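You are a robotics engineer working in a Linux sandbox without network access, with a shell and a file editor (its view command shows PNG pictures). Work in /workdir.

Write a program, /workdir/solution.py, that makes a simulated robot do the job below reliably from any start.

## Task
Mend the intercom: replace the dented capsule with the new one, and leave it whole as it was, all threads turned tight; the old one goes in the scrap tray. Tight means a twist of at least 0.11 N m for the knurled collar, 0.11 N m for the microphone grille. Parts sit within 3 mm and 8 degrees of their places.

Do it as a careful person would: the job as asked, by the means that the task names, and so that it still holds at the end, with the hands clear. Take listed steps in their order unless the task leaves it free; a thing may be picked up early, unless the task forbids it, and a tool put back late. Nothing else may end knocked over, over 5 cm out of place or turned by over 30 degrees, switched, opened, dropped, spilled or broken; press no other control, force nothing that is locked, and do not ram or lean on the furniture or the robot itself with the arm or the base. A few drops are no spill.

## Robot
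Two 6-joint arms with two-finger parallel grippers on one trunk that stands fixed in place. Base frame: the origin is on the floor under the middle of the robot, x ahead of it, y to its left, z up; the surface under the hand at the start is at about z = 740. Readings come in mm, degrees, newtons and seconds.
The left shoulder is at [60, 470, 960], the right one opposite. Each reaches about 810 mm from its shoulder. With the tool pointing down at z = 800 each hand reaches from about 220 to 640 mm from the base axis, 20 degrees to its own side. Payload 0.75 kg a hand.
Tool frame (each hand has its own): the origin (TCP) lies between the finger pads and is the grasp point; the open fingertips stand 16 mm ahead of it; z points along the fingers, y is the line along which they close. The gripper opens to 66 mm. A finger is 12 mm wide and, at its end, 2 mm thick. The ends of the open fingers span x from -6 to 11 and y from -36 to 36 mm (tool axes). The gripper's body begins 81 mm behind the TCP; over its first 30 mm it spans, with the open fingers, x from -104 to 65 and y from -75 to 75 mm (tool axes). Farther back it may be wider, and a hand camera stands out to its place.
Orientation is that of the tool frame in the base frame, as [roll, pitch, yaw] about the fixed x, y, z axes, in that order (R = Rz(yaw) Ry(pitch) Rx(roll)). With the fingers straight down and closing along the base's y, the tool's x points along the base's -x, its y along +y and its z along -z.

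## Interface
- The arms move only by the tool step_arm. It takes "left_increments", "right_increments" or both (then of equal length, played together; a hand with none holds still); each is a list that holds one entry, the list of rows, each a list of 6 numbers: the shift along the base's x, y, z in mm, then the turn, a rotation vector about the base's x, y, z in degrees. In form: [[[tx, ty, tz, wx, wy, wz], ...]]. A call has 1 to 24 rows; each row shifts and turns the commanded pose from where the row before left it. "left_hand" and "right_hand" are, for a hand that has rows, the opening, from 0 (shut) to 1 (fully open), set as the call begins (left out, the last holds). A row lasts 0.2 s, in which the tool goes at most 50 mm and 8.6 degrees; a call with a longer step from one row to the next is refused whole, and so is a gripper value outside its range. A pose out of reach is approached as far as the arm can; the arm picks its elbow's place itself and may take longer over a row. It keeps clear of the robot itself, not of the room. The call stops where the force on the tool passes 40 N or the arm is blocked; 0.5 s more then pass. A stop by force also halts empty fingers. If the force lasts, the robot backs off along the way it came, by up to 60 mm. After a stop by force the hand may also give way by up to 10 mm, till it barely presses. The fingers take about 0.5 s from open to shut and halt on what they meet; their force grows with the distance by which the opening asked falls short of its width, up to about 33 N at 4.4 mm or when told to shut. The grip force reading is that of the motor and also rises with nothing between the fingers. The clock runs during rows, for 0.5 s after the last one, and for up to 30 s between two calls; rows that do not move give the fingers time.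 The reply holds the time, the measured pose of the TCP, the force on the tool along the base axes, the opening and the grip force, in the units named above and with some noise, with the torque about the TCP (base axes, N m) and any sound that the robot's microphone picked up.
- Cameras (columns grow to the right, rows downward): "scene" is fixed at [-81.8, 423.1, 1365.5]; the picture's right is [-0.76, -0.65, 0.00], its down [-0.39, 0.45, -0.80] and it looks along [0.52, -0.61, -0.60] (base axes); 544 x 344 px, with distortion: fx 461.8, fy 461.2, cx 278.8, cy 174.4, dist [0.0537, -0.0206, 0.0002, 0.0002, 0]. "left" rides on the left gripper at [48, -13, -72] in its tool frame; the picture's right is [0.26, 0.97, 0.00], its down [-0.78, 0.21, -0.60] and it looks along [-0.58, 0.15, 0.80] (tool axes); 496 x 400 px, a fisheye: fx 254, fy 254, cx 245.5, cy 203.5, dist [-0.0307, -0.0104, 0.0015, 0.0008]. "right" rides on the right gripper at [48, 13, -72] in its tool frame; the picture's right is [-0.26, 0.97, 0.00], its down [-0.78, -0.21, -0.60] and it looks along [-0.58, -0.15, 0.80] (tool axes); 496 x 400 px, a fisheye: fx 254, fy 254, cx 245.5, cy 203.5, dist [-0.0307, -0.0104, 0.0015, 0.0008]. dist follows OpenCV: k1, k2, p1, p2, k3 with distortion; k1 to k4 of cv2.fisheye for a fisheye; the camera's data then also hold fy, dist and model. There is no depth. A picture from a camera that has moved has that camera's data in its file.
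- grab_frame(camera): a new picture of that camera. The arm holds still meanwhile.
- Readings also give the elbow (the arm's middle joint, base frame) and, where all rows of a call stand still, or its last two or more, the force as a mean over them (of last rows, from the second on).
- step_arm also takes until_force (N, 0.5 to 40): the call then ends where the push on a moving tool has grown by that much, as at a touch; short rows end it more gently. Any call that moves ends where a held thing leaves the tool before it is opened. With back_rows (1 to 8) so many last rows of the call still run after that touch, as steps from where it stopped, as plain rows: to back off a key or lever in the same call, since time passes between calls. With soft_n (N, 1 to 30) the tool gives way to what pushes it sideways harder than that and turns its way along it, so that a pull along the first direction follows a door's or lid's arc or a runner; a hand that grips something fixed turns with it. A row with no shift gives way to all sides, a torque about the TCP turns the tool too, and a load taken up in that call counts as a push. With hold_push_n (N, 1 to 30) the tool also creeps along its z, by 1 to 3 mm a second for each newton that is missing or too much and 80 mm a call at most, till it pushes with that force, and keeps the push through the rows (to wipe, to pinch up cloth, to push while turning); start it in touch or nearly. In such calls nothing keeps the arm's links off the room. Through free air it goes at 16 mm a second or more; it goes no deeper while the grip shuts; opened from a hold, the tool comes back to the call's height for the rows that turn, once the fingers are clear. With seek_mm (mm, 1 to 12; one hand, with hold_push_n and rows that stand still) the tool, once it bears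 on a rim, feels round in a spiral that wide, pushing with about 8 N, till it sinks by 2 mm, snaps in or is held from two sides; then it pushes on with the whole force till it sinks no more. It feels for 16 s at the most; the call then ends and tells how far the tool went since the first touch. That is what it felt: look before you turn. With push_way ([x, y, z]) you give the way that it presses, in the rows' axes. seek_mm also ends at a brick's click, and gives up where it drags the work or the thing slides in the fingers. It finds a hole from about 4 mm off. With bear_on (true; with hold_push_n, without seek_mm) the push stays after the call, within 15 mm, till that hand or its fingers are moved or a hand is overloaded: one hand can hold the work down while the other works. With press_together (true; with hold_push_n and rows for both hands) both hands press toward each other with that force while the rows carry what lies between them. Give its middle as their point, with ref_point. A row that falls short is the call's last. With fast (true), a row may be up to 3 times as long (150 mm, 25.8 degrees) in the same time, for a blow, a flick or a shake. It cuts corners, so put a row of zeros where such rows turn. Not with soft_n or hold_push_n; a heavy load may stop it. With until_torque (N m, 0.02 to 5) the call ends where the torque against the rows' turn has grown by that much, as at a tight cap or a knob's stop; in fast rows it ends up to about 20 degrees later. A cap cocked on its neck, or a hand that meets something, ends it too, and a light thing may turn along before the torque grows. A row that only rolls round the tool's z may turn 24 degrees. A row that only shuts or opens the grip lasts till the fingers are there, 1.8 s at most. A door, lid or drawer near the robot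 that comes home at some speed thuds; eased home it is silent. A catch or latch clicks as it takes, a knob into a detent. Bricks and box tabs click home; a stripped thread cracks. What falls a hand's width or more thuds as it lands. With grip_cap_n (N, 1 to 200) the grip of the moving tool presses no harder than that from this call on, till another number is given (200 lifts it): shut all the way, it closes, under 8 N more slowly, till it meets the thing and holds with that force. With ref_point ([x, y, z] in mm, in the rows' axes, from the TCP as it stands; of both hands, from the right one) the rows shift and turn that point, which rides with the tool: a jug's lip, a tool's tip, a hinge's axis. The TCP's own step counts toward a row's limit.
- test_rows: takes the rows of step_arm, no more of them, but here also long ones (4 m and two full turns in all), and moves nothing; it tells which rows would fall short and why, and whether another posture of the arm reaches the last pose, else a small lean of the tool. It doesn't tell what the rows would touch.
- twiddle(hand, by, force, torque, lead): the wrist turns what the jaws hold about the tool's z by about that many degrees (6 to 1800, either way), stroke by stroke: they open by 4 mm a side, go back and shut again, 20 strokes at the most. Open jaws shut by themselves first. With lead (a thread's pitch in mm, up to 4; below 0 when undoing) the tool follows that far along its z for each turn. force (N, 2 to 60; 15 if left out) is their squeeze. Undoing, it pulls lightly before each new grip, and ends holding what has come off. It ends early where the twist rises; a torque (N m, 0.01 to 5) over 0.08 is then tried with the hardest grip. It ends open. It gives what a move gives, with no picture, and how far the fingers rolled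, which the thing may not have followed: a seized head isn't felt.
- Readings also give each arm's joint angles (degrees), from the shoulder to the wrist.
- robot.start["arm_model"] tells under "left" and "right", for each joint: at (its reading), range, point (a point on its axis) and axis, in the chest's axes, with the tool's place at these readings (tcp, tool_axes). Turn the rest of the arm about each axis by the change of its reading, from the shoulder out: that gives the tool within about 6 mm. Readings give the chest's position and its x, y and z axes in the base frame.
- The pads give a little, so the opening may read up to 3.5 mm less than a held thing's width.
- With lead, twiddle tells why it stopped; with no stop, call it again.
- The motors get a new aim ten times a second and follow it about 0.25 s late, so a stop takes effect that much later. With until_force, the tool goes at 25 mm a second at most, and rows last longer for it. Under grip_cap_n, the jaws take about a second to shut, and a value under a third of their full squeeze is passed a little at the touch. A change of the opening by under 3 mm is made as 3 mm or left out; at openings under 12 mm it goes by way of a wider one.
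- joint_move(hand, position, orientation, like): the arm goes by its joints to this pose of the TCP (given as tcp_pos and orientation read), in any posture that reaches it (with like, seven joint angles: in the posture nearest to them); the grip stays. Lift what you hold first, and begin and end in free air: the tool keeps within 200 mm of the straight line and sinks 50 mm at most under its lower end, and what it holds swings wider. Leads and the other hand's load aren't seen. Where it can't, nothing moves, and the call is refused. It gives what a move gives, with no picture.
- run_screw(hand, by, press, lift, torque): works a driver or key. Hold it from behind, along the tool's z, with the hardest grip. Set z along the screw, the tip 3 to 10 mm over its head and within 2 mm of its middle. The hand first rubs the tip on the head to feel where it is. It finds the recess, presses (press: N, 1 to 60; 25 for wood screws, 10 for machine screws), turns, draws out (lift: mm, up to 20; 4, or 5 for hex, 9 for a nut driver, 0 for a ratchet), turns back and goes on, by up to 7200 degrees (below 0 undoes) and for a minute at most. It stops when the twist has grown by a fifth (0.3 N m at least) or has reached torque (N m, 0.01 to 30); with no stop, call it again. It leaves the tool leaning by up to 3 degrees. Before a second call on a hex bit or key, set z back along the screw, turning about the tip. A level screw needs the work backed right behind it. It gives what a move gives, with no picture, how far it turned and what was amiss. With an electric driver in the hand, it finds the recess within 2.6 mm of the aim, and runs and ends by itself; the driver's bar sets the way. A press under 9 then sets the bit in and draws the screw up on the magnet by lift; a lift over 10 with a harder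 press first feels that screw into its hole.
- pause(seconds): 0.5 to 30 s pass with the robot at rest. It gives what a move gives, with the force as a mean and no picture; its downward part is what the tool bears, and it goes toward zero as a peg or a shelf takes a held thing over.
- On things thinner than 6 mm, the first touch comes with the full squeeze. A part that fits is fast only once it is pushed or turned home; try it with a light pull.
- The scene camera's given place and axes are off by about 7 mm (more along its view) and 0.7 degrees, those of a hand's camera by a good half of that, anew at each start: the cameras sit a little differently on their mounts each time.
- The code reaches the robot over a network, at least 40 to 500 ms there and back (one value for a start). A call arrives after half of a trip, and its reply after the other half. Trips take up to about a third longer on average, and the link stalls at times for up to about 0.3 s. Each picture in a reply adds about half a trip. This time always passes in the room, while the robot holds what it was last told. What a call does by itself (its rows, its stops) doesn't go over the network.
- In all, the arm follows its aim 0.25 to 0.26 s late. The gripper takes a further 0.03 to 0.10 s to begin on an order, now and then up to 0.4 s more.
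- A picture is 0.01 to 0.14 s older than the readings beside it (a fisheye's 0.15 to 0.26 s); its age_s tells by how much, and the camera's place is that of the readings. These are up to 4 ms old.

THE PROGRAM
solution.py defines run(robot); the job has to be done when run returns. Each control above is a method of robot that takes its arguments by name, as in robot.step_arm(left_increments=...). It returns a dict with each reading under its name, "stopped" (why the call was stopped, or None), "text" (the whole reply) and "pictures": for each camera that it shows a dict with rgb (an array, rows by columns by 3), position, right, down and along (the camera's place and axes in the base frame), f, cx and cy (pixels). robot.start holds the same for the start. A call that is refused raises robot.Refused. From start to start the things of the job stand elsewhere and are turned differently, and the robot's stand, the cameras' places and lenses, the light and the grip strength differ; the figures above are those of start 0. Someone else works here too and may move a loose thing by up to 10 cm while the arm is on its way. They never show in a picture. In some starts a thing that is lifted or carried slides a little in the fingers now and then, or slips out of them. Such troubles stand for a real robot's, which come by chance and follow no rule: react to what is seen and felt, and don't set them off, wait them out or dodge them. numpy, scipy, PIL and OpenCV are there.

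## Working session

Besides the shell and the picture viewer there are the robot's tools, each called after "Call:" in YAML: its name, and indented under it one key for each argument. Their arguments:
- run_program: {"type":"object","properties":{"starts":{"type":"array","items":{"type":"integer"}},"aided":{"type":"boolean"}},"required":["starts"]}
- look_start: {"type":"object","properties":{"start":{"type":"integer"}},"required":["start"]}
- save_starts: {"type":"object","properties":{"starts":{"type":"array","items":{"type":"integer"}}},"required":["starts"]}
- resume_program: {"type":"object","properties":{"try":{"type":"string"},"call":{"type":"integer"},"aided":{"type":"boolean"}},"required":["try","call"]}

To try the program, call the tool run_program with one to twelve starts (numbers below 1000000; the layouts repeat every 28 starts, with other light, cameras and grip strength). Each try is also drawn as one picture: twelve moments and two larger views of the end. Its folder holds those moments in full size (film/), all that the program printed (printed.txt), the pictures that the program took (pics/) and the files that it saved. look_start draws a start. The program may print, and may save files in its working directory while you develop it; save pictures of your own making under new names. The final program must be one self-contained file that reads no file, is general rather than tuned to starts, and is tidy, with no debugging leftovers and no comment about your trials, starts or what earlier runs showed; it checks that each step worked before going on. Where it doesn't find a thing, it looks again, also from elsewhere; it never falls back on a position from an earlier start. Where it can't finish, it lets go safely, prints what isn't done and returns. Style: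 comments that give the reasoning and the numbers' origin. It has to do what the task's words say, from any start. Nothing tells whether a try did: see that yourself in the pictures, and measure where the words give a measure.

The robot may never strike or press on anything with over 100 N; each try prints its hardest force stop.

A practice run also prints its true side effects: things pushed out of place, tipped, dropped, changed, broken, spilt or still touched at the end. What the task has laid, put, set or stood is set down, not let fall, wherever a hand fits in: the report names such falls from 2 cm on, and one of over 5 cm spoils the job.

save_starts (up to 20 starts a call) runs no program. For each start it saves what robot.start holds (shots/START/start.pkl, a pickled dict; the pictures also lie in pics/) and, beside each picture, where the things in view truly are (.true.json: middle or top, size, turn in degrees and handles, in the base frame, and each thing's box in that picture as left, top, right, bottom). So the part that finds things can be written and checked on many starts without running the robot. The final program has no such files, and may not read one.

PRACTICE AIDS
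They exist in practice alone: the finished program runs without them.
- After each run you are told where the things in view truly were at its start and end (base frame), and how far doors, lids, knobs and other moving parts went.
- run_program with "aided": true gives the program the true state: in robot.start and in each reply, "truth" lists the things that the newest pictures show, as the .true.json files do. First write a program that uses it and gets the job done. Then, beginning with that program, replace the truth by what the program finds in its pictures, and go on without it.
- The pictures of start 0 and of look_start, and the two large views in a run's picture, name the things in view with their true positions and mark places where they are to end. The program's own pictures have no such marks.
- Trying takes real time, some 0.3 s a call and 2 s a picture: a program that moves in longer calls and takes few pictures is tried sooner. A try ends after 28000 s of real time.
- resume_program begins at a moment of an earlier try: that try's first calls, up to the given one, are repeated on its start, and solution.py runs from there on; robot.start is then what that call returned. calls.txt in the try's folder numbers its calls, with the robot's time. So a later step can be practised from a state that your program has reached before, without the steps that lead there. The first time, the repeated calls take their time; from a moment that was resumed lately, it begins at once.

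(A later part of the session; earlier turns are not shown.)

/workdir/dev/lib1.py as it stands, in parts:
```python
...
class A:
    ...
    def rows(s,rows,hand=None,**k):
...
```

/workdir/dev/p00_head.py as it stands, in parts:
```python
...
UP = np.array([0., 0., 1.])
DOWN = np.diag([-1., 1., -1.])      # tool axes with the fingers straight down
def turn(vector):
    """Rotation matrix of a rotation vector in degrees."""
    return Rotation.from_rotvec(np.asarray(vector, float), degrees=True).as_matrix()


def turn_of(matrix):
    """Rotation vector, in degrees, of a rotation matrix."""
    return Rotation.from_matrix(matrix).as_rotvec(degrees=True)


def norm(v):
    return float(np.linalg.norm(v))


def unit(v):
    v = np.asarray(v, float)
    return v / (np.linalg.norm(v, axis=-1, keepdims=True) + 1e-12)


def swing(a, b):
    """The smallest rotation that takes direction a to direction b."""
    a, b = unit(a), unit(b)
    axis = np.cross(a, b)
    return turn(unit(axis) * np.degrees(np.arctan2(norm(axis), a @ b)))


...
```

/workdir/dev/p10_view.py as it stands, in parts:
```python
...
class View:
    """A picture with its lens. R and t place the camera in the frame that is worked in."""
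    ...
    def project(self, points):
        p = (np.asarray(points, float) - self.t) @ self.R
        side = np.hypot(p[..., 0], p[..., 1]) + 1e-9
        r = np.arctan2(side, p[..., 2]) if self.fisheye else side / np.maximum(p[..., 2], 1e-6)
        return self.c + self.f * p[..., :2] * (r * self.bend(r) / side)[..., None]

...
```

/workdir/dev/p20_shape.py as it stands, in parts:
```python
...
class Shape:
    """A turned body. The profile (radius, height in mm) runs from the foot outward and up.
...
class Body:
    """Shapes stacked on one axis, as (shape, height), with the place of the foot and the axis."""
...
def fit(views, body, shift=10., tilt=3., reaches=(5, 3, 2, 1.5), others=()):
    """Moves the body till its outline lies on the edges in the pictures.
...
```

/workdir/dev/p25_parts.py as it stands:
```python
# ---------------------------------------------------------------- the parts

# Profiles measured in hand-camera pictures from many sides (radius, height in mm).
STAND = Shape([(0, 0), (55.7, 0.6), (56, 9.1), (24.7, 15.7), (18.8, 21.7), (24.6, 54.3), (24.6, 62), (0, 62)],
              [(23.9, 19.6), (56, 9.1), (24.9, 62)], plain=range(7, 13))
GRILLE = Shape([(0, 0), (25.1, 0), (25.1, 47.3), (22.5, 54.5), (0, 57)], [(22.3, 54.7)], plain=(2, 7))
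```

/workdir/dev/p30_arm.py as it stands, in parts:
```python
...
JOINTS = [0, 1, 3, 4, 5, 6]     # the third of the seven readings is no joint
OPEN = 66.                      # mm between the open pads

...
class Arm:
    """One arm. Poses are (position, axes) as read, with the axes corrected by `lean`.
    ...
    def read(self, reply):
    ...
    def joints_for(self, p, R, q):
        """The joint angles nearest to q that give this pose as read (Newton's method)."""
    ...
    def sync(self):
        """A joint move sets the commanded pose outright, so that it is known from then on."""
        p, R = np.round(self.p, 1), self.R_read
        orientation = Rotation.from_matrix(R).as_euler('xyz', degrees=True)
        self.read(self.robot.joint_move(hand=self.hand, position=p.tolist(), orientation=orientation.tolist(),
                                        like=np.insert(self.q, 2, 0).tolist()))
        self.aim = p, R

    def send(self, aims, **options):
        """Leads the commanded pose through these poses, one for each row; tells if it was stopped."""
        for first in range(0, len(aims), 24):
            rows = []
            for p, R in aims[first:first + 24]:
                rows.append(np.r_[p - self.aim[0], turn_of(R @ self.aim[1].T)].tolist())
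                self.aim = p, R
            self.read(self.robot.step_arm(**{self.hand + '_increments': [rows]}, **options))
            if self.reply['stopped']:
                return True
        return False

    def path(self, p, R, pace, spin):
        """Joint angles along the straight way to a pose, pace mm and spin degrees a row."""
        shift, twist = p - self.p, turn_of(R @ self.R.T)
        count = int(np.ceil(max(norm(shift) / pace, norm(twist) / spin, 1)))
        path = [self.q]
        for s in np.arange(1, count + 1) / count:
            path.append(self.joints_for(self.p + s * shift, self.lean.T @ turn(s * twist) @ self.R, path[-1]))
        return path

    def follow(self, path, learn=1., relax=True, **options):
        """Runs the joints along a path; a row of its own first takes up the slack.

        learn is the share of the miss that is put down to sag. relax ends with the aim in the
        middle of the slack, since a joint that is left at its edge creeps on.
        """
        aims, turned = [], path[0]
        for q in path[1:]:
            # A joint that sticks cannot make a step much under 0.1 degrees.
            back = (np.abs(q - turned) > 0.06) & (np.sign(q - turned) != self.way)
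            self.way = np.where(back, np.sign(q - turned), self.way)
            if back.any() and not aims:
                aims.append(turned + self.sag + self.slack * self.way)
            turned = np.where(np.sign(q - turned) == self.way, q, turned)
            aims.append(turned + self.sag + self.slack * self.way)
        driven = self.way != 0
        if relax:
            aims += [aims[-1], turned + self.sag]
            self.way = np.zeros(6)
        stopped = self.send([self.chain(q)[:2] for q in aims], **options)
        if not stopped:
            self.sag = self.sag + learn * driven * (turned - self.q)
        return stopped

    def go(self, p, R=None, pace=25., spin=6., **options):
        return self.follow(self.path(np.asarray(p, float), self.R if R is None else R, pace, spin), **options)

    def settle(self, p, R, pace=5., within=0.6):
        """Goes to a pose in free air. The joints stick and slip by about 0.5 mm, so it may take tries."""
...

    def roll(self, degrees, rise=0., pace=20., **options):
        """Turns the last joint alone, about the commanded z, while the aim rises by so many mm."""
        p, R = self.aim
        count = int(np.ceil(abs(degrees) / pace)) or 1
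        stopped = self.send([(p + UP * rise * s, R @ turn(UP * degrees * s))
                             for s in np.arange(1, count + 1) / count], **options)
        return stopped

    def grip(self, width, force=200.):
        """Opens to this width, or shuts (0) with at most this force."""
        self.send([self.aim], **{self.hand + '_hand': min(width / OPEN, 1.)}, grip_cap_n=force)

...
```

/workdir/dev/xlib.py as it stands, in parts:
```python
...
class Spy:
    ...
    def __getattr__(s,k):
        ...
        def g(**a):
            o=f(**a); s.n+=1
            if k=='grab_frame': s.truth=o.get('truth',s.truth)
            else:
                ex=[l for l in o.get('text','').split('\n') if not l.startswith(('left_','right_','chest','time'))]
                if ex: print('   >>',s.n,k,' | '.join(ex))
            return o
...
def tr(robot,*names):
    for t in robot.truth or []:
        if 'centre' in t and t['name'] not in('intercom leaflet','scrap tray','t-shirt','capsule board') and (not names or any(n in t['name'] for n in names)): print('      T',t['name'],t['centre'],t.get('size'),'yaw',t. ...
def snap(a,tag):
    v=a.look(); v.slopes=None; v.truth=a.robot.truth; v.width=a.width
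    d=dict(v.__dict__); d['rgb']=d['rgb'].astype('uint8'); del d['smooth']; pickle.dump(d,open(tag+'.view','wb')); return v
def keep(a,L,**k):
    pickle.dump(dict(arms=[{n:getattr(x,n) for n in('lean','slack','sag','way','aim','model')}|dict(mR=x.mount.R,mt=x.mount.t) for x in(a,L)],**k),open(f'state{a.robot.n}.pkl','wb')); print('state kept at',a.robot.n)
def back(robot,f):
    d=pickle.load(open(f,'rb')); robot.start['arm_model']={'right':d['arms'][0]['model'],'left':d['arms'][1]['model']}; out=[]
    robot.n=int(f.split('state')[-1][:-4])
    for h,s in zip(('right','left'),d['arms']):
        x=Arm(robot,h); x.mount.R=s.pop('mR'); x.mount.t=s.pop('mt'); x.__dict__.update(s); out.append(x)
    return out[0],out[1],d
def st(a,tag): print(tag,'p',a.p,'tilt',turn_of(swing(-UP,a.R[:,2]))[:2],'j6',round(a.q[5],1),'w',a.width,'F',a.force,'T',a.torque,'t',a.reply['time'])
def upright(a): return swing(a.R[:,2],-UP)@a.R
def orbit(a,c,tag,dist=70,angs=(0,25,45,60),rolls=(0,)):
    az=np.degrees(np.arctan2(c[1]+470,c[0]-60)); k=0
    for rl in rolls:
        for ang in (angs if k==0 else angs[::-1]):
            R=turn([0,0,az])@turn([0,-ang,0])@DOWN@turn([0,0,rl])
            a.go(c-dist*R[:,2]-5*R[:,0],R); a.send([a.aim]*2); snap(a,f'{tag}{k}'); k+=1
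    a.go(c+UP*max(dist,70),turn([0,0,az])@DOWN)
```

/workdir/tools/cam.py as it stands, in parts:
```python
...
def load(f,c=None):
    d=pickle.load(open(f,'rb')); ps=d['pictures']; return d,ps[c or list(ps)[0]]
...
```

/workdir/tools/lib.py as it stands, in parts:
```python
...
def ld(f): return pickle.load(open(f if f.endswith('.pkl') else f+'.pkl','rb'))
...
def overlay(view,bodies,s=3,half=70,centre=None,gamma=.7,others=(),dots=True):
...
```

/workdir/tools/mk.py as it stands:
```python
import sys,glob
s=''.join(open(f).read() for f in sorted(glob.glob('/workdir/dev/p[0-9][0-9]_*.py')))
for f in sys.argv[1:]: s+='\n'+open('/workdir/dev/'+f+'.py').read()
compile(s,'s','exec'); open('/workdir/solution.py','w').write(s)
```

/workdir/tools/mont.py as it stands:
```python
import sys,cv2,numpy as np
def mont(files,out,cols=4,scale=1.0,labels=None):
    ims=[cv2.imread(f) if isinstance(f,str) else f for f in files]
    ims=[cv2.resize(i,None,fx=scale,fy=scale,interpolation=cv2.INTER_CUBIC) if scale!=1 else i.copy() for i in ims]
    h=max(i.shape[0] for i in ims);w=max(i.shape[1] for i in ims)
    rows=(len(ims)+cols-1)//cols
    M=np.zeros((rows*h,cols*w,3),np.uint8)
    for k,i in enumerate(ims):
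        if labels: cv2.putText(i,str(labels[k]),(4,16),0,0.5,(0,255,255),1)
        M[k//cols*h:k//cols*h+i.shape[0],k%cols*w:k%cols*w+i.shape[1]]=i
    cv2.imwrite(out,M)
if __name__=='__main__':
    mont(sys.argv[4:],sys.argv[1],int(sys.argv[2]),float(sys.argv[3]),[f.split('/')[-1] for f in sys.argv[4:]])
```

```bash
cd /workdir && cat runs/016_start0/printed.txt | cut -c1-170
```

```text
mount 0.8732394366197183
mount 0.9366197183098591
   >> 2 step_arm left joints allow a turn about the tool's z of: [210.0, -130.0]
   >> 4 step_arm right joints allow a turn about the tool's z of: [120.0, -230.0]
   >> 5 step_arm right joints allow a turn about the tool's z of: [110.0, -230.0]
   >> 6 step_arm right joints allow a turn about the tool's z of: [120.0, -230.0]
   >> 7 step_arm right joints allow a turn about the tool's z of: [110.0, -230.0]
   >> 8 step_arm right joints allow a turn about the tool's z of: [120.0, -230.0]
   >> 9 step_arm right joints allow a turn about the tool's z of: [110.0, -230.0]
   >> 10 step_arm right joints allow a turn about the tool's z of: [120.0, -230.0]
[0.02 0.84 0.32 0.15 0.13 0.07] [ 0.   -1.11 -0.57 -0.08  0.1   0.05]
   >> 11 step_arm right joints allow a turn about the tool's z of: [120.0, -230.0]
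   >> 12 step_arm right joints allow a turn about the tool's z of: [120.0, -230.0]
   >> 13 step_arm right joints allow a turn about the tool's z of: [120.0, -230.0]
   >> 14 step_arm right joints allow a turn about the tool's z of: [120.0, -230.0]
tries 3
[341.24 -51.07 738.37] [ 1.37 -0.01 57.28] 0.9290780141843972
   >> 16 step_arm right joints allow a turn about the tool's z of: [120.0, -230.0]
   >> 17 step_arm right joints allow a turn about the tool's z of: [120.0, -230.0]
   >> 18 step_arm right joints allow a turn about the tool's z of: [120.0, -230.0]
tries 2
[346.72 -51.43 738.55] [-0.06 -0.04 57.3 ] 0.9294117647058824
   >> 20 step_arm right joints allow a turn about the tool's z of: [120.0, -230.0]
   >> 21 step_arm right joints allow a turn about the tool's z of: [120.0, -230.0]
   >> 22 step_arm right joints allow a turn about the tool's z of: [120.0, -230.0]
   >> 23 step_arm right joints allow a turn about the tool's z of: [120.0, -230.0]
   >> 24 step_arm right joints allow a turn about the tool's z of: [120.0, -230.0]
tries 4
[346.63 -51.53 738.64] [-0.03 -0.   57.3 ] 0.9135338345864662
   >> 26 step_arm right joints allow a turn about the tool's z of: [10.0, -330.0]
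   >> 27 step_arm right joints allow a turn about the tool's z of: [10.0, -330.0]
   >> 28 step_arm right joints allow a turn about the tool's z of: [10.0, -330.0]
   >> 29 step_arm right joints allow a turn about the tool's z of: [10.0, -330.0]
tries 2
at p [346.8 -51.  837.3] tilt [ 0.15 -0.09] j6 159.3 w 66.0 F [1.8 2.2 0.1] T [-0.1   0.01  0.02] t 51.7
state kept at 29
base [346.61 -52.69 738.35] [ 0.29  0.35 57.3 ] 0.9259259259259259 grille [346.89 -52.23 800.31] [-0.08 -0.11 57.3 ] 0.9550561797752809
      T intercom microphone [346.0, -49.0, 778.0] [112.0, 112.0, 76.0] yaw -62.0 tilt 0 [740.0, 816.0]
      T microphone grille [346.0, -49.0, 831.0] [48.0, 48.0, 57.0] yaw -62.0 tilt 0 [802.0, 859.0]
   >> 31 step_arm right joints allow a turn about the tool's z of: [10.0, -330.0]
shut p [347.2 -51.2 837.2] tilt [ 0.22 -0.21] j6 159.4 w 49.0 F [3.53 5.1  0.23] T [-0.23  0.13  0.02] t 53.4
   >> 32 step_arm right joints allow a turn about the tool's z of: [50.0, -290.0]
 roll p [346.6 -51.2 837.3] tilt [ 0.24 -0.03] j6 119.5 w 49.0 F [3.9 6.  3.7] T [-0.08  0.14 -0.03] t 54.4
   >> 33 step_arm right joints allow a turn about the tool's z of: [90.0, -250.0]
 roll p [346.1 -51.7 837.2] tilt [ 0.09 -0.02] j6 79.7 w 49.0 F [-0.2 -0.1  1.7] T [ 0.29 -0.14 -0.03] t 55.5
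   >> 34 step_arm right joints allow a turn about the tool's z of: [130.0, -210.0]
 roll p [345.8 -52.6 837.5] tilt [-0.01  0.08] j6 39.6 w 49.0 F [-1.3 -2.  -0.4] T [ 0.33 -0.02  0.  ] t 56.5
   >> 35 step_arm right joints allow a turn about the tool's z of: [170.0, -170.0]
 roll p [346.4 -53.  837.6] tilt [-0.08  0.08] j6 -0.1 w 49.0 F [-1.2 -1.4  0.1] T [ 0.15 -0.11 -0.09] t 57.5
   >> 36 step_arm right joints allow a turn about the tool's z of: [210.0, -130.0]
 roll p [347.1 -53.2 837.7] tilt [-0.07  0.03] j6 -40.2 w 49.0 F [-1.4 -3.1 -2.2] T [ 0.08 -0.07 -0.04] t 58.5
   >> 37 step_arm right joints allow a turn about the tool's z of: [250.0, -90.0]
 roll p [347.5 -53.1 837.8] tilt [-0.13 -0.07] j6 -80.2 w 49.0 F [-0.8 -1.6 -4.9] T [-0.01 -0.05 -0.03] t 59.6
   >> 38 step_arm right joints allow a turn about the tool's z of: [290.0, -50.0]
 roll p [347.6 -52.5 837.9] tilt [ 0.04 -0.18] j6 -120.3 w 49.0 F [ 1.   3.1 -2.1] T [-0.23  0.15 -0.06] t 60.7
   >> 39 step_arm right joints allow a turn about the tool's z of: [330.0, -10.0]
 roll p [347.7 -52.  838.2] tilt [ 0.14 -0.16] j6 -160.3 w 49.0 F [-2.1 -2.3 -7.2] T [ 0.21 -0.19  0.  ] t 61.7
   >> 40 step_arm right joints allow a turn about the tool's z of: [330.0, -10.0]
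   >> 41 step_arm right joints allow a turn about the tool's z of: [10.0, -330.0]
back p [347.3 -52.3 838.5] tilt [-0.04 -0.04] j6 159.4 w 59.9 F [-0.7 -1.5 -1.2] T [ 0.03 -0.1   0.04] t 67.4
base [346.39 -52.97 738.37] [ 1.02  1.73 57.26] 0.8856304985337243 grille [346.71 -52.43 801.43] [-0.03 -0.19 57.3 ] 0.9657320872274143
      T intercom microphone [346.0, -49.0, 778.0] [112.0, 112.0, 76.0] yaw -61.0 tilt 0 [740.0, 816.0]
      T microphone grille [346.0, -49.0, 831.0] [48.0, 48.0, 57.0] yaw -102.0 tilt 0 [803.0, 860.0]
   >> 43 step_arm right joints allow a turn about the tool's z of: [10.0, -330.0]
shut p [346.6 -52.2 838.6] tilt [-0.01  0.06] j6 159.7 w 47.6 F [-2.45 -3.24 -0.15] T [ 0.11 -0.25 -0.03] t 69.2
   >> 44 step_arm right joints allow a turn about the tool's z of: [330.0, -10.0]
 roll p [346.8 -52.3 839.6] tilt [-0.05 -0.05] j6 -159.6 w 47.6 F [-1.1 -1.3 -2.4] T [ 0.31 -0.13  0.  ] t 73.1
   >> 45 step_arm right joints allow a turn about the tool's z of: [330.0, -10.0]
   >> 46 step_arm right joints allow a turn about the tool's z of: [10.0, -330.0]
back p [346.8 -52.1 840.2] tilt [-0.04 -0.04] j6 159.7 w 59.6 F [ 0.  -1.4 -0.8] T [ 0.06 -0.04  0.02] t 78.1
base [346.45 -53.   738.59] [ 0.94  1.77 57.26] 0.8918128654970761 grille [346.8  -52.41 802.41] [-0.06 -0.2  57.3 ] 0.9504643962848297
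      T intercom microphone [346.0, -49.0, 778.0] [112.0, 112.0, 76.0] yaw -61.0 tilt 0 [740.0, 816.0]
      T microphone grille [346.0, -49.0, 832.0] [48.0, 48.0, 57.0] yaw -143.0 tilt 0 [804.0, 861.0]
   >> 48 step_arm right joints allow a turn about the tool's z of: [10.0, -330.0]
shut p [347.  -52.1 840.3] tilt [-0.04 -0.04] j6 159.6 w 48.2 F [-0.13 -0.63 -0.3 ] T [ 0.08 -0.09  0.05] t 79.8
   >> 49 step_arm right joints allow a turn about the tool's z of: [50.0, -290.0]
 roll p [346.9 -52.  840.3] tilt [-0.05 -0.07] j6 120.6 w 48.2 F [ 0.   0.1 -0.3] T [ 0.18 -0.21 -0.02] t 80.8
   >> 50 step_arm right joints allow a turn about the tool's z of: [90.0, -250.0]
 roll p [346.7 -52.  840.4] tilt [-0.03 -0.07] j6 80.4 w 48.2 F [1.  2.4 2.3] T [ 0.27 -0.11 -0.02] t 81.9
   >> 51 step_arm right joints allow a turn about the tool's z of: [130.0, -210.0]
 roll p [346.9 -52.1 840.5] tilt [-0.06 -0.04] j6 40.5 w 48.2 F [ 0.9  1.  -0.3] T [-0.04  0.    0.  ] t 82.9
   >> 52 step_arm right joints allow a turn about the tool's z of: [170.0, -170.0]
 roll p [346.7 -52.1 840.5] tilt [-0.04 -0.05] j6 0.5 w 48.2 F [1.5 1.5 0.1] T [-0.03  0.06 -0.02] t 83.9
   >> 53 step_arm right joints allow a turn about the tool's z of: [210.0, -130.0]
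 roll p [346.6 -52.3 840.6] tilt [-0.06  0.03] j6 -39.6 w 48.2 F [0.8 1.  0.2] T [ 0.03  0.03 -0.03] t 85.0
   >> 54 step_arm right joints allow a turn about the tool's z of: [250.0, -90.0]
 roll p [346.6 -52.5 840.7] tilt [-0.11  0.07] j6 -79.7 w 48.2 F [1.3 0.8 0.2] T [ 0.1   0.01 -0.01] t 86.0
   >> 55 step_arm right joints allow a turn about the tool's z of: [290.0, -50.0]
 roll p [346.6 -52.7 841. ] tilt [-0.13  0.04] j6 -119.6 w 48.2 F [-0.8 -1.  -0.4] T [0.06 0.01 0.  ] t 87.0
   >> 56 step_arm right joints allow a turn about the tool's z of: [330.0, -10.0]
 roll p [346.7 -52.6 841.5] tilt [-0.24  0.05] j6 -159.6 w 48.2 F [-0.5 -0.4 -0.4] T [ 0.01  0.05 -0.05] t 88.0
   >> 57 step_arm right joints allow a turn about the tool's z of: [330.0, -10.0]
   >> 58 step_arm right joints allow a turn about the tool's z of: [10.0, -330.0]
back p [346.7 -52.  841.8] tilt [-0.04 -0.04] j6 159.5 w 60.2 F [-1.3 -1.4 -1.5] T [ 0.09 -0.12  0.  ] t 93.0
base [346.5  -52.98 738.55] [ 0.94  1.75 57.27] 0.9080118694362018 grille [346.67 -52.79 802.71] [-0.05 -0.15 57.3 ] 0.9657320872274143
      T intercom microphone [346.0, -49.0, 778.0] [112.0, 112.0, 76.0] yaw -61.0 tilt 0 [740.0, 816.0]
      T microphone grille [346.0, -49.0, 833.0] [48.0, 48.0, 57.0] yaw 177.0 tilt 0 [804.0, 861.0]
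   >> 60 step_arm right joints allow a turn about the tool's z of: [10.0, -330.0]
shut p [346.8 -51.8 842. ] tilt [-0.04 -0.04] j6 159.8 w 49.0 F [-0.62 -1.2  -0.37] T [ 0.08 -0.16  0.01] t 94.7
   >> 61 step_arm right joints allow a turn about the tool's z of: [330.0, -10.0]
 roll p [347.5 -52.1 842.6] tilt [-0.13 -0.11] j6 -159.6 w 49.0 F [-0.5 -1.6  0. ] T [ 0.09 -0.11  0.01] t 98.8
   >> 62 step_arm right joints allow a turn about the tool's z of: [330.0, -10.0]
   >> 63 step_arm right joints allow a turn about the tool's z of: [10.0, -330.0]
back p [347.5 -51.8 843.5] tilt [-0.07 -0.13] j6 159.6 w 59.9 F [ 1.5  1.6 -1. ] T [-0.14  0.04  0.03] t 103.6
      T intercom microphone [346.0, -49.0, 778.0] [112.0, 112.0, 76.0] yaw -61.0 tilt 0 [740.0, 816.0]
      T new capsule [436.0, -285.0, 763.0] [26.0, 26.0, 31.0] yaw -135.0 tilt 0 [748.0, 779.0]
      T microphone grille [346.0, -49.0, 833.0] [48.0, 48.0, 57.0] yaw 137.0 tilt 0 [804.0, 861.0]
state kept at 64
```

```bash
cd /workdir && sed -i "s/'chest','time'))\]/'chest','time')) and 'joints allow' not in l]/" dev/xlib.py && python3 - <<'E'
t=open('dev/p30_arm.py').read()
t=t.replace('''    def roll(''','''    def touch(self, shift, force=4., pace=1.):
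        """Moves by the shift or till it meets something, and tells if it did."""
        path = self.path(self.p + shift, self.R, pace, 1.)
        # The first step stands alone, as the change of the joints' friction would pass for a touch.
        self.follow(path[:2], learn=0., relax=False)
        first = self.aim[0]
        if not self.follow(path[1:], learn=0., relax=False, until_force=force):
            return False
        # The stop leaves the aim on its line, as far as the tool got.
        self.aim = first + unit(shift) * ((self.p - first) @ unit(shift)), self.aim[1]
        return True

    def roll(''')
open('dev/p30_arm.py','w').write(t)
E
cat > dev/x4.py <<'E'
def lag(a): return a.joints_for(*a.aim,a.q)-a.q
def run(robot):
    robot=Spy(robot); a,L,d=back(robot,'/workdir/runs/016_start0/state64.pkl'); foot=d['foot']
    a.grip(0); st(a,'shut'); snap(a,'g0')
    a.go(a.p+UP*8,pace=2,relax=False,learn=0); st(a,'up'); snap(a,'g1'); tr(robot,'mic')
    a.go(a.p+UP*55,pace=6); st(a,'up'); snap(a,'g2'); tr(robot,'mic','filter')
    a.go([300,-190,905],DOWN); a.go([300,-190,790],DOWN); print('sag',a.sag); snap(a,'g3'); tr(robot,'grille')
    print(a.touch(-UP*25)); st(a,'down'); snap(a,'g4'); tr(robot,'grille')
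    a.grip(66); st(a,'open'); a.go(a.p+UP*110,learn=1); print('sag',a.sag); snap(a,'g5'); tr(robot,'grille')
    orbit(a,foot+UP*90,'f',75,rolls=(0,150))
    R=upright(a); a.settle(foot+UP*135,R); snap(a,'f8')
    a.settle(foot+UP*108,R); snap(a,'f9'); keep(a,L,foot=foot)
    for w in (38,35,32):
        a.grip(w); st(a,f'w{w}'); print(a.reply['right_finger_force'])
    a.grip(0,3); st(a,'cap3'); snap(a,'f10'); tr(robot,'filter')
    a.go(a.p+UP*6,pace=2,relax=False,learn=0); st(a,'up'); snap(a,'f11'); tr(robot,'filter','intercom')
    a.go(a.p+UP*30,pace=4); st(a,'up'); snap(a,'f12'); tr(robot,'filter','intercom')
    a.go([240,-110,885],DOWN); a.go([240,-110,775],DOWN); print('sag',a.sag); snap(a,'f13'); tr(robot,'filter')
    print(a.touch(-UP*20,3)); st(a,'down'); snap(a,'f14'); tr(robot,'filter')
    a.grip(66); a.go(a.p+UP*120,learn=1); print('sag',a.sag)
    orbit(a,foot+UP*82,'c',70,rolls=(0,150)); tr(robot); keep(a,L,foot=foot)
E
python3 tools/mk.py xlib x4; tail -3 runs/016_start0/calls.txt
```

```text
62 99.8 s step_arm
63 103.6 s step_arm
64 103.8 s grab_frame
```

Call:
resume_program:
  try: "016_start0"
  call: 64
  aided: true

```text
start 0: the program crashed; ended at 136 s after 25 calls; force stops 0; side effects: none; picture: runs/017_start0/film.png
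truly, at the start (base frame, mm): intercom microphone middle [346.0, -49.0, 778.0], turned -62.0 degrees; new capsule middle [436.0, -285.0, 763.0], turned -135.0 degrees; microphone grille middle [346.0, -49.0, 831.0], turned -62.0 degrees; scrap tray top [438.0, 122.0, 744.0], turned -115.0 degrees; capsule board middle [421.0, -257.0, 748.0], turned -81.0 degrees; scrap tray middle [438.0, 122.0, 751.0], turned -115.0 degrees; intercom leaflet middle [638.0, -56.0, 873.0], turned -92.0 degrees
truly, at the end (base frame, mm): intercom microphone middle [346.0, -49.0, 778.0], turned -61.0 degrees; pop filter middle [346.0, -49.0, 838.0], turned -61.0 degrees; new capsule middle [436.0, -285.0, 763.0], turned -135.0 degrees; knurled collar middle [346.0, -49.0, 818.0], turned -61.0 degrees; microphone grille middle [298.0, -191.0, 768.0], turned -118.0 degrees; scrap tray top [438.0, 122.0, 744.0], turned -115.0 degrees; capsule board middle [421.0, -257.0, 748.0], turned -81.0 degrees; scrap tray middle [438.0, 122.0, 751.0], turned -115.0 degrees; intercom leaflet middle [638.0, -56.0, 873.0], turned -92.0 degrees
 microphone [346.0, -49.0, 778.0] [112.0, 112.0, 76.0] yaw -61.0 tilt 0 [740.0, 816.0]
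      T pop filter [346.0, -49.0, 838.0] [34.0, 34.0, 22.0] yaw -61.0 tilt 0 [827.0, 849.0]
      T microphone grille [345.0, -52.0, 899.0] [48.0, 48.0, 57.0] yaw 137.0 tilt 0 [871.0, 928.0]
sag [-0.16 -0.56  0.07 -0.04 -0.77 -0.44]
      T microphone grille [300.0, -188.0, 777.0] [48.0, 48.0, 57.0] yaw -117.0 tilt 1 [748.0, 806.0]
   >> 75 step_arm stopped in row 9 (right hand): the force on the tool changed by as much as was asked; the commanded pose now lies on the row's line, as far along as the tool got
True
down p [ 298.4 -194.   780.9] tilt [-0.36  0.32] j6 47.3 w 47.5 F [-1.2 -1.8  0.6] T [ 0.22 -0.19 -0.05] t 121.3
      T microphone grille [298.0, -190.0, 769.0] [48.0, 48.0, 57.0] yaw -117.0 tilt 1 [740.0, 798.0]
open p [ 297.9 -194.4  781. ] tilt [-0.56  0.42] j6 47.5 w 65.5 F [ 0.13 -0.25 -0.35] T [ 0.12 -0.11 -0.01] t 122.5
sag [-0.16  0.3  -0.94  0.31 -0.21 -0.61]
      T microphone grille [298.0, -191.0, 768.0] [48.0, 48.0, 57.0] yaw -118.0 tilt 0 [740.0, 797.0]
Traceback (most recent call last):
  File "solution.py", line 649, in run
    orbit(a,foot+UP*90,'f',75,rolls=(0,150))
    ~~~~~^^^^^^^^^^^^^^^^^^^^^^^^^^^^^^^^^^^
  File "solution.py", line 637, in orbit
    a.go(c-dist*R[:,2]-5*R[:,0],R); a.send([a.aim]*2); snap(a,f'{tag}{k}'); k+=1
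    ~~~~^^^^^^^^^^^^^^^^^^^^^^^^^^
  File "solution.py", line 543, in go
    return self.follow(self.path(np.asarray(p, float), self.R if R is None else R, pace, spin), **options)
           ~~~~~~~~~~~^^^^^^^^^^^^^^^^^^^^^^^^^^^^^^^^^^^^^^^^^^^^^^^^^^^^^^^^^^^^^^^^^^^^^^^^^^^^^^^^^^^^
  File "solution.py", line 537, in follow
    stopped = self.send([self.chain(q)[:2] for q in aims], **options)
  File "solution.py", line 504, in send
    self.read(self.robot.step_arm(**{self.hand + '_increments': [rows]}, **options))
              ~~~~~~~~~~~~~~~~~~~^^^^^^^^^^^^^^^^^^^^^^^^^^^^^^^^^^^^^^^^^^^^^^^^^^
  File "solution.py", line 609, in g
    o=f(**a); s.n+=1
Refused: row 2 steps farther than a row can; nothing moved
```

```bash
cd /workdir && cat >> tools/lib.py <<'E'
def lv(f):
    d=pickle.load(open(f if f.endswith('.view') else f+'.view','rb')); v=View.__new__(View); v.__dict__.update(d)
    v.rgb=v.rgb.astype(np.float32); v.smooth=cv2.GaussianBlur(v.rgb,(0,0),0.6); return v
class FakeRobot:
    def __init__(s,n): s.start=ld(f'/workdir/shots/{n}/start')
E
cat > tools/t6.py <<'E'
from lib import *
a=Arm(FakeRobot(0),'right'); c=np.array([346.6,-51.5,828]); az=np.degrees(np.arctan2(c[1]+470,c[0]-60)); q=a.q
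for ang in range(0,65,5):
    R=turn([0,0,az])@turn([0,-ang,0])@DOWN; q=a.joints_for(c-75*R[:,2]-5*R[:,0],R,q); print(ang,q)
E
python3 tools/t6.py; cat runs/017_start0/printed.txt | head -12 | cut -c1-170; ls runs/017_start0
```

```text
0 [55.6  34.87 68.52  0.   76.66 -0.04]
5 [55.6  29.97 77.1   0.   67.97 -0.04]
10 [55.6  25.64 84.91  0.   59.49 -0.04]
15 [55.6  21.81 92.14  0.   51.09 -0.04]
20 [55.6  18.46 98.9   0.   42.68 -0.04]
25 [ 55.6   15.61 105.25  -0.    34.18  -0.04]
30 [ 55.6   13.29 111.21  -0.    25.54  -0.04]
35 [ 55.6   11.55 116.8   -0.01  16.69  -0.03]
40 [ 55.6   10.47 121.99  -0.02   7.57  -0.02]
45 [ 55.6   10.14 126.76   0.11  -1.86  -0.15]
50 [ 55.6   10.65 131.05   0.02 -11.66  -0.06]
55 [ 55.6   12.08 134.8    0.02 -21.84  -0.06]
60 [ 55.6   14.49 137.91   0.01 -32.37  -0.05]
shut p [347.2 -51.6 843.9] tilt [-0.06 -0.13] j6 159.9 w 47.5 F [-0.62 -1.08 -0.32] T [ 0.06 -0.09  0.01] t 105.4
up p [346.6 -52.2 854. ] tilt [-0.16 -0.11] j6 159.9 w 47.5 F [ 2.   2.6 -4. ] T [ 0.18 -0.07 -0.01] t 107.2
      T intercom microphone [346.0, -49.0, 778.0] [112.0, 112.0, 76.0] yaw -61.0 tilt 0 [740.0, 816.0]
      T microphone grille [346.0, -50.0, 843.0] [48.0, 48.0, 57.0] yaw 137.0 tilt 0 [815.0, 872.0]
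up p [345.4 -52.9 909.9] tilt [-0.33  0.04] j6 160.0 w 47.5 F [-0.3  0.  -1.6] T [ 0.12 -0.15  0.01] t 110.4
      T intercom microphone [346.0, -49.0, 778.0] [112.0, 112.0, 76.0] yaw -61.0 tilt 0 [740.0, 816.0]
      T pop filter [346.0, -49.0, 838.0] [34.0, 34.0, 22.0] yaw -61.0 tilt 0 [827.0, 849.0]
      T microphone grille [345.0, -52.0, 899.0] [48.0, 48.0, 57.0] yaw 137.0 tilt 0 [871.0, 928.0]
sag [-0.16 -0.56  0.07 -0.04 -0.77 -0.44]
      T microphone grille [300.0, -188.0, 777.0] [48.0, 48.0, 57.0] yaw -117.0 tilt 1 [748.0, 806.0]
   >> 75 step_arm stopped in row 9 (right hand): the force on the tool changed by as much as was asked; the commanded pose now lies on the row's line, as far along as the
True
calls.txt
f0.view
f1.view
f2.view
film
film.png
g0.view
g1.view
g2.view
g3.view
g4.view
g5.view
pics
printed.txt
solution.py
```

```bash
cd /workdir && python3 - <<'E'
t=open('dev/p30_arm.py').read()
a=t.index('    def path('); b=t.index('    def follow(')
t=t[:a]+'''    def path(self, p, R, pace, spin=8., ease=True):
        """Joint angles along the straight way to a pose, at most pace mm and spin degrees a row.

        The last joint turns on its own, the way round that keeps it in its range.
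        """
        goal = self.lean.T @ R
        shift, tip = p - self.p, turn_of(swing(self.R_read[:, 2], goal[:, 2]))

        def along(shares):
            path = [self.q]
            for s in shares:
                path.append(self.joints_for(self.p + s * shift, turn(s * tip) @ self.R_read, path[-1]))
            return np.array(path)

        end = along([0.25, 0.5, 0.75, 1])[-1, 5] + turn_of(self.R_read.T @ turn(-tip) @ goal)[2]
        end = np.clip((end + 180) % 360 - 180, -ROLL - 5, ROLL + 5)
        count = max(norm(shift) / pace, (norm(tip) + abs(end - self.q[5])) / spin, 0.1)
        count = int(np.ceil(count * (1.3 if ease else 1)))
        shares = np.arange(1, count + 1) / count
        if ease:
            # Slowing down at the end lets the joints catch up, so that the miss shows the sag.
            shares = shares + 0.9 * shares ** 2 * (1 - shares)
        path = along(shares)
        path[1:, 5] = self.q[5] + shares * (end - self.q[5])
        return path

'''+t[b:]
t=t.replace("self.path(self.p + shift, self.R, pace, 1.)","self.path(self.p + shift, self.R, pace, ease=False)")
t=t.replace("pace=25., spin=6., **options","pace=35., spin=7.5, **options")
t=t.replace("OPEN = 66. ","ROLL = 165.                     # the last joint's range, less a margin of 10 degrees\nOPEN = 66. ")
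a=t.index('    def send('); b=t.index('    def path(')
t=t[:a]+'''    def send(self, aims, **options):
        """Leads the commanded pose through these poses, a row for each; tells if it was stopped."""
        rows, (p, R) = [], self.aim
        for next_p, next_R in aims:
            row = np.r_[next_p - p, turn_of(next_R @ R.T)]
            limit = 23 if norm(row[:3]) < 0.5 and norm(np.cross(row[3:], R[:, 2])) < 0.05 else 8.4
            parts = int(max(norm(row[:3]) / 48, norm(row[3:]) / limit)) + 1
            rows += [row / parts] * parts
            p, R = next_p, next_R
        for first in range(0, len(rows), 24):
            some = rows[first:first + 24]
            self.read(self.robot.step_arm(**{self.hand + '_increments': [np.array(some).tolist()]}, **options))
            for row in some:
                self.aim = self.aim[0] + row[:3], turn(row[3:]) @ self.aim[1]
            if self.reply['stopped']:
                return True
        return False

'''+t[b:]
open('dev/p30_arm.py','w').write(t)
t=open('dev/xlib.py').read()
t=t.replace("R=turn([0,0,az])@turn([0,-ang,0])@DOWN@turn([0,0,rl])","R=turn([0,0,az-35])@turn([0,-ang,0])@DOWN@turn([0,0,rl])")
open('dev/xlib.py','w').write(t)
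E
python3 tools/mk.py xlib x4
```

```text
(no output)
```

Call:
resume_program:
  try: "016_start0"
  call: 64
  aided: true

```text
start 0: the program ran to its end; ended at 261 s after 97 calls; force stops 0; side effects: none; picture: runs/018_start0/film.png
truly, at the start (base frame, mm): intercom microphone middle [346.0, -49.0, 778.0], turned -62.0 degrees; new capsule middle [436.0, -285.0, 763.0], turned -135.0 degrees; microphone grille middle [346.0, -49.0, 831.0], turned -62.0 degrees; scrap tray top [438.0, 122.0, 744.0], turned -115.0 degrees; capsule board middle [421.0, -257.0, 748.0], turned -81.0 degrees; scrap tray middle [438.0, 122.0, 751.0], turned -115.0 degrees; intercom leaflet middle [638.0, -56.0, 873.0], turned -92.0 degrees
truly, at the end (base frame, mm): intercom microphone middle [346.0, -49.0, 778.0], turned -61.0 degrees; pop filter middle [235.0, -107.0, 751.0], turned -116.0 degrees; new capsule middle [436.0, -285.0, 763.0], turned -135.0 degrees; knurled collar middle [346.0, -49.0, 818.0], turned -61.0 degrees; microphone grille middle [300.0, -189.0, 768.0], turned -118.0 degrees; dented capsule middle [346.0, -49.0, 825.0], turned -61.0 degrees; scrap tray top [438.0, 122.0, 744.0], turned -115.0 degrees; scrap tray middle [438.0, 122.0, 751.0], turned -115.0 degrees; capsule board middle [421.0, -257.0, 748.0], turned -81.0 degrees; intercom leaflet middle [638.0, -56.0, 873.0], turned -92.0 degrees
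w 34.6 F [-0.42 -0.85 -1.1 ] T [ 0.05 -0.12  0.04] t 191.9
0.1
w32 p [346.8 -51.4 846.6] tilt [-0.1   0.08] j6 -1.0 w 32.9 F [ 1.21  1.75 -0.36] T [-0.01 -0.01 -0.02] t 192.7
7.9
cap3 p [346.9 -51.5 846.7] tilt [-0.1   0.08] j6 -1.0 w 32.9 F [0.58 1.17 0.06] T [ 0.01 -0.11  0.  ] t 194.0
      T pop filter [346.0, -49.0, 839.0] [34.0, 34.0, 22.0] yaw -61.0 tilt 0 [828.0, 850.0]
up p [346.5 -52.1 851.2] tilt [-0.16  0.  ] j6 -1.0 w 32.9 F [ 2.   2.  -4.8] T [ 0.18 -0.08  0.  ] t 195.9
      T intercom microphone [346.0, -49.0, 778.0] [112.0, 112.0, 76.0] yaw -61.0 tilt 0 [740.0, 816.0]
      T pop filter [345.0, -50.0, 844.0] [34.0, 34.0, 22.0] yaw -61.0 tilt 0 [833.0, 855.0]
up p [345.8 -52.4 880.7] tilt [-0.24  0.06] j6 -0.9 w 32.9 F [ 0.  -0.2 -1.6] T [ 0.11 -0.12  0.02] t 199.1
      T intercom microphone [346.0, -49.0, 778.0] [112.0, 112.0, 76.0] yaw -61.0 tilt 0 [740.0, 816.0]
      T pop filter [345.0, -51.0, 873.0] [34.0, 34.0, 22.0] yaw -61.0 tilt 0 [862.0, 884.0]
sag [ -0.17  -0.04  -2.25   0.15   1.64 -63.31]
      T pop filter [235.0, -106.0, 764.0] [34.0, 34.0, 22.0] yaw -116.0 tilt 0 [753.0, 776.0]
   >> 131 step_arm stopped in row 14 (right hand): the force on the tool changed by as much as was asked; the commanded pose now lies on the row's line, as far along as the tool got
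True
down p [ 238.  -112.   758.8] tilt [-0.86  0.42] j6 61.5 w 33.0 F [-1.2 -1.2 -1.3] T [ 0.1  -0.05  0.02] t 209.7
      T pop filter [235.0, -107.0, 751.0] [34.0, 34.0, 22.0] yaw -116.0 tilt 0 [740.0, 762.0]
sag [ -0.17   0.91  -2.17   0.12   0.9  -62.8 ]
   >> 147 step_arm right hand out of reach, approached as far as the arm can: row 21 (row 21: the arm would meet the robot's body; short by 1.0 mm and 6.0 degrees)
   >> 148 step_arm right hand out of reach, approached as far as the arm can: row 1 (row 1: the arm would meet the robot's body; short by 0.0 mm and 6.0 degrees)
      T intercom microphone [346.0, -49.0, 778.0] [112.0, 112.0, 76.0] yaw -61.0 tilt 0 [740.0, 816.0]
      T pop filter [235.0, -107.0, 751.0] [34.0, 34.0, 22.0] yaw -116.0 tilt 0 [740.0, 762.0]
      T new capsule [436.0, -285.0, 763.0] [26.0, 26.0, 31.0] yaw -135.0 tilt 0 [748.0, 779.0]
      T knurled collar [346.0, -49.0, 818.0] [35.0, 35.0, 19.0] yaw -61.0 tilt 0 [808.0, 827.0]
      T microphone grille [300.0, -189.0, 768.0] [48.0, 48.0, 57.0] yaw -118.0 tilt 0 [740.0, 797.0]
      T dented capsule [346.0, -49.0, 825.0] [26.0, 26.0, 31.0] yaw -61.0 tilt 0 [809.0, 840.0]
state kept at 161
```

```bash
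cd /workdir && cat runs/018_start0/printed.txt | cut -c1-170 | head -28; cat > tools/t6.py <<'E'
from lib import *
import sys
def crops(run,tags,c,half=60,s=4,cols=4,bodies=(),gamma=.6):
    ims=[]
    for t in tags:
        v=lv(f'/workdir/runs/{run}/{t}'); ims.append(overlay(v,list(bodies),s,half,centre=v.project(np.array(c,float)),gamma=gamma))
    if os.path.exists('/workdir/pics/m1.png'): os.remove('/workdir/pics/m1.png')
    mont(ims,'/workdir/pics/m1.png',cols,labels=tags)
if __name__=='__main__':
    crops(sys.argv[1],sys.argv[2].split(','),eval(sys.argv[3]),*[int(x) for x in sys.argv[4:]])
E
python3 tools/t6.py 018_start0 f1,f2,f3,f6,c1,c2,c3,c7 346.6,-51.5,818 65 3
```

```text
shut p [347.2 -51.6 843.9] tilt [-0.06 -0.13] j6 159.9 w 47.5 F [-0.61 -1.07 -0.33] T [ 0.06 -0.09  0.01] t 105.3
up p [346.5 -52.3 854.2] tilt [-0.16 -0.11] j6 159.9 w 47.5 F [ 1.2  1.6 -4.1] T [ 0.18 -0.07 -0.01] t 107.6
      T intercom microphone [346.0, -49.0, 778.0] [112.0, 112.0, 76.0] yaw -61.0 tilt 0 [740.0, 816.0]
      T microphone grille [346.0, -50.0, 843.0] [48.0, 48.0, 57.0] yaw 137.0 tilt 0 [815.0, 872.0]
up p [345.4 -52.9 911.7] tilt [-0.33  0.04] j6 160.0 w 47.5 F [-2.8 -3.6 -2. ] T [ 0.12 -0.15  0.01] t 111.2
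      T intercom microphone [346.0, -49.0, 778.0] [112.0, 112.0, 76.0] yaw -61.0 tilt 0 [740.0, 816.0]
      T pop filter [346.0, -49.0, 838.0] [34.0, 34.0, 22.0] yaw -61.0 tilt 0 [827.0, 849.0]
      T microphone grille [345.0, -52.0, 901.0] [48.0, 48.0, 57.0] yaw 137.0 tilt 0 [872.0, 930.0]
sag [-0.06 -0.71 -0.14 -0.02 -0.35 -0.42]
      T microphone grille [301.0, -187.0, 777.0] [48.0, 48.0, 57.0] yaw -118.0 tilt 1 [748.0, 805.0]
   >> 75 step_arm stopped in row 10 (right hand): the force on the tool changed by as much as was asked; the commanded pose now lies on the row's line, as far along as th
True
down p [ 299.8 -192.8  780.7] tilt [-0.15 -0.07] j6 48.0 w 47.5 F [-0.5 -0.9 -0.4] T [ 0.26 -0.18 -0.03] t 122.7
      T microphone grille [300.0, -189.0, 769.0] [48.0, 48.0, 57.0] yaw -118.0 tilt 1 [740.0, 798.0]
open p [ 299.4 -193.3  780.8] tilt [-0.35  0.03] j6 48.1 w 65.5 F [-0.16 -0.13 -0.28] T [ 0.19 -0.1  -0.04] t 123.9
sag [-0.06  0.29 -0.66  0.09 -0.62 -0.22]
      T microphone grille [300.0, -189.0, 768.0] [48.0, 48.0, 57.0] yaw -118.0 tilt 0 [740.0, 797.0]
   >> 92 step_arm right hand out of reach, approached as far as the arm can: row 22 (row 22: the arm would meet the robot's body; short by 0.0 mm and 3.0 degrees)
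   >> 93 step_arm right hand out of reach, approached as far as the arm can: row 1 (row 1: the arm would meet the robot's body; short by 0.0 mm and 6.0 degrees)
state kept at 117
w38 p [346.9 -51.6 846.4] tilt [-0.16  0.  ] j6 -1.2 w 37.4 F [ 1.04  1.08 -0.96] T [ 0.09 -0.08 -0.04] t 190.5
0.0
w35 p [346.9 -51.5 846.6] tilt [-0.16  0.  ] j6 -1.2 w 34.6 F [-0.42 -0.85 -1.1 ] T [ 0.05 -0.12  0.04] t 191.9
0.1
w32 p [346.8 -51.4 846.6] tilt [-0.1   0.08] j6 -1.0 w 32.9 F [ 1.21  1.75 -0.36] T [-0.01 -0.01 -0.02] t 192.7
7.9
cap3 p [346.9 -51.5 846.7] tilt [-0.1   0.08] j6 -1.0 w 32.9 F [0.58 1.17 0.06] T [ 0.01 -0.11  0.  ] t 194.0
      T pop filter [346.0, -49.0, 839.0] [34.0, 34.0, 22.0] yaw -61.0 tilt 0 [828.0, 850.0]
```

View /workdir/pics/m1.png

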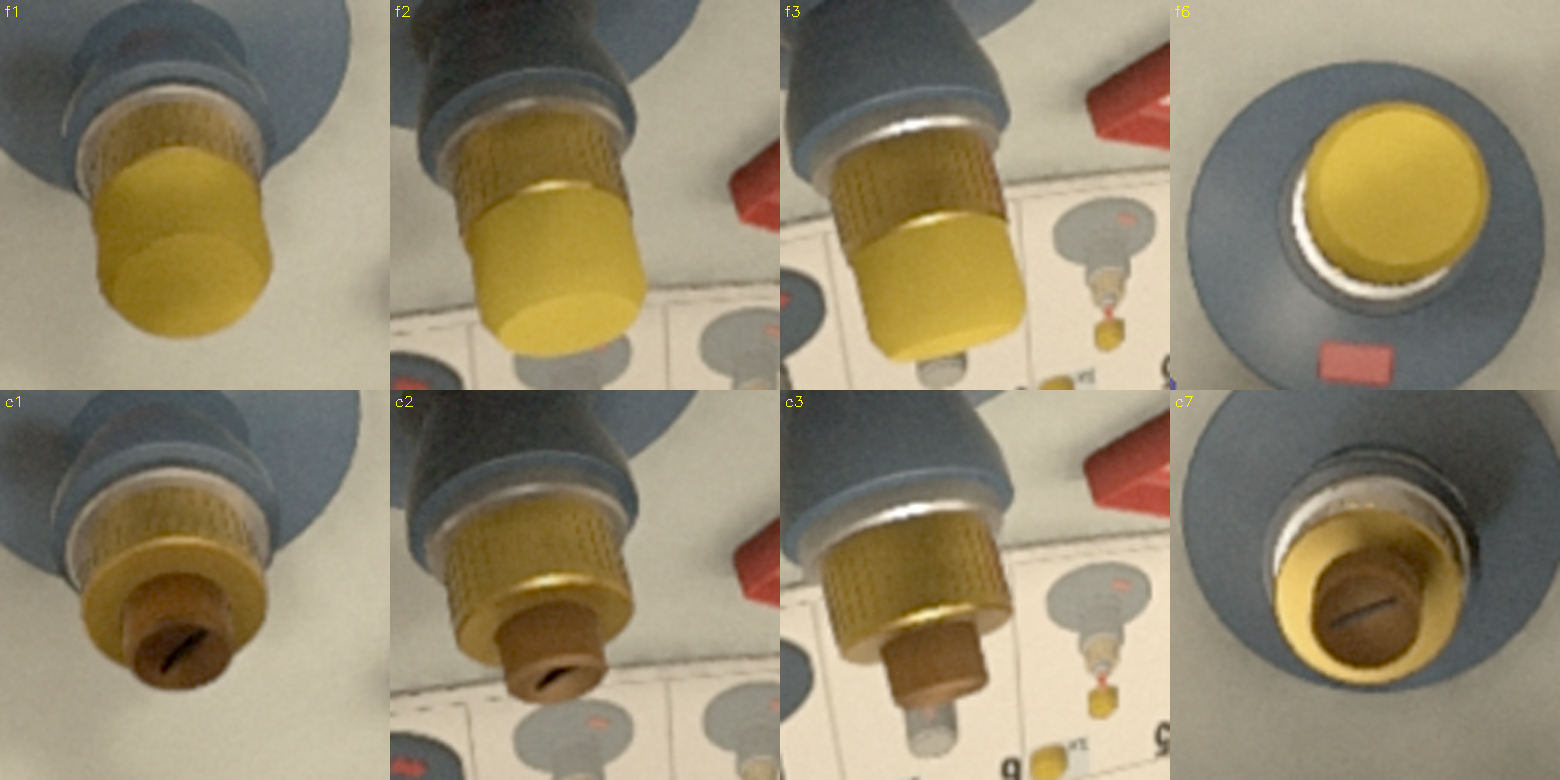

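```bash
cd /workdir && cat >> dev/p25_parts.py <<'E'
E
cat > dev/x5.py <<'E'
FOOT=Shape(STAND.profile,STAND.marks[:2],plain=range(7,13))
def run(robot):
    robot=Spy(robot); a,L,d=back(robot,'/workdir/runs/018_start0/state161.pkl'); foot=d['foot']
    a.sync(); a.sag=np.array([0,-1,-.5,0,0,0.]); a.go(foot+UP*135,upright(a)); a.roll(160-a.q[5]); R=upright(a)
    a.settle(foot+UP*125,R); v=snap(a,'h0'); b=fit(v,Body(FOOT,foot),tilt=.01); print(b.foot,b.support); foot=b.foot
    a.settle(foot+UP*88,R); st(a,'at'); keep(a,L,foot=foot)
    for k in range(6):
        v=snap(a,f'i{k}'); b=fit(v,Body(FOOT,foot),tilt=.01); print(b.foot,b.support); tr(robot,'inter','collar','dent')
        a.grip(0); st(a,'shut')
        a.roll(-320,rise=.7 if k<3 else 0); st(a,' roll')
        a.grip(45); a.roll(160-a.q[5]); st(a,'back')
    snap(a,'i6'); tr(robot,'inter','collar','dent'); keep(a,L,foot=foot)
    a.grip(0); st(a,'shut'); snap(a,'j0')
    a.go(a.p+UP*6,pace=2,relax=False,learn=0); st(a,'up'); snap(a,'j1'); tr(robot,'inter','collar','dent','ring')
    a.go(a.p+UP*40,pace=4); st(a,'up'); snap(a,'j2'); tr(robot,'inter','collar','dent','ring')
    a.go([365,-150,880],DOWN); a.go([365,-150,772],DOWN); print('sag',a.sag); snap(a,'j3'); tr(robot,'collar')
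    print(a.touch(-UP*20,3)); st(a,'down'); snap(a,'j4'); tr(robot,'collar')
    a.grip(60); a.go(a.p+UP*120,learn=1); print('sag',a.sag)
    orbit(a,foot+UP*80,'k',60,angs=(0,20,35,50,62)); tr(robot); keep(a,L,foot=foot)
E
python3 tools/mk.py xlib x5
```

```text
(no output)
```

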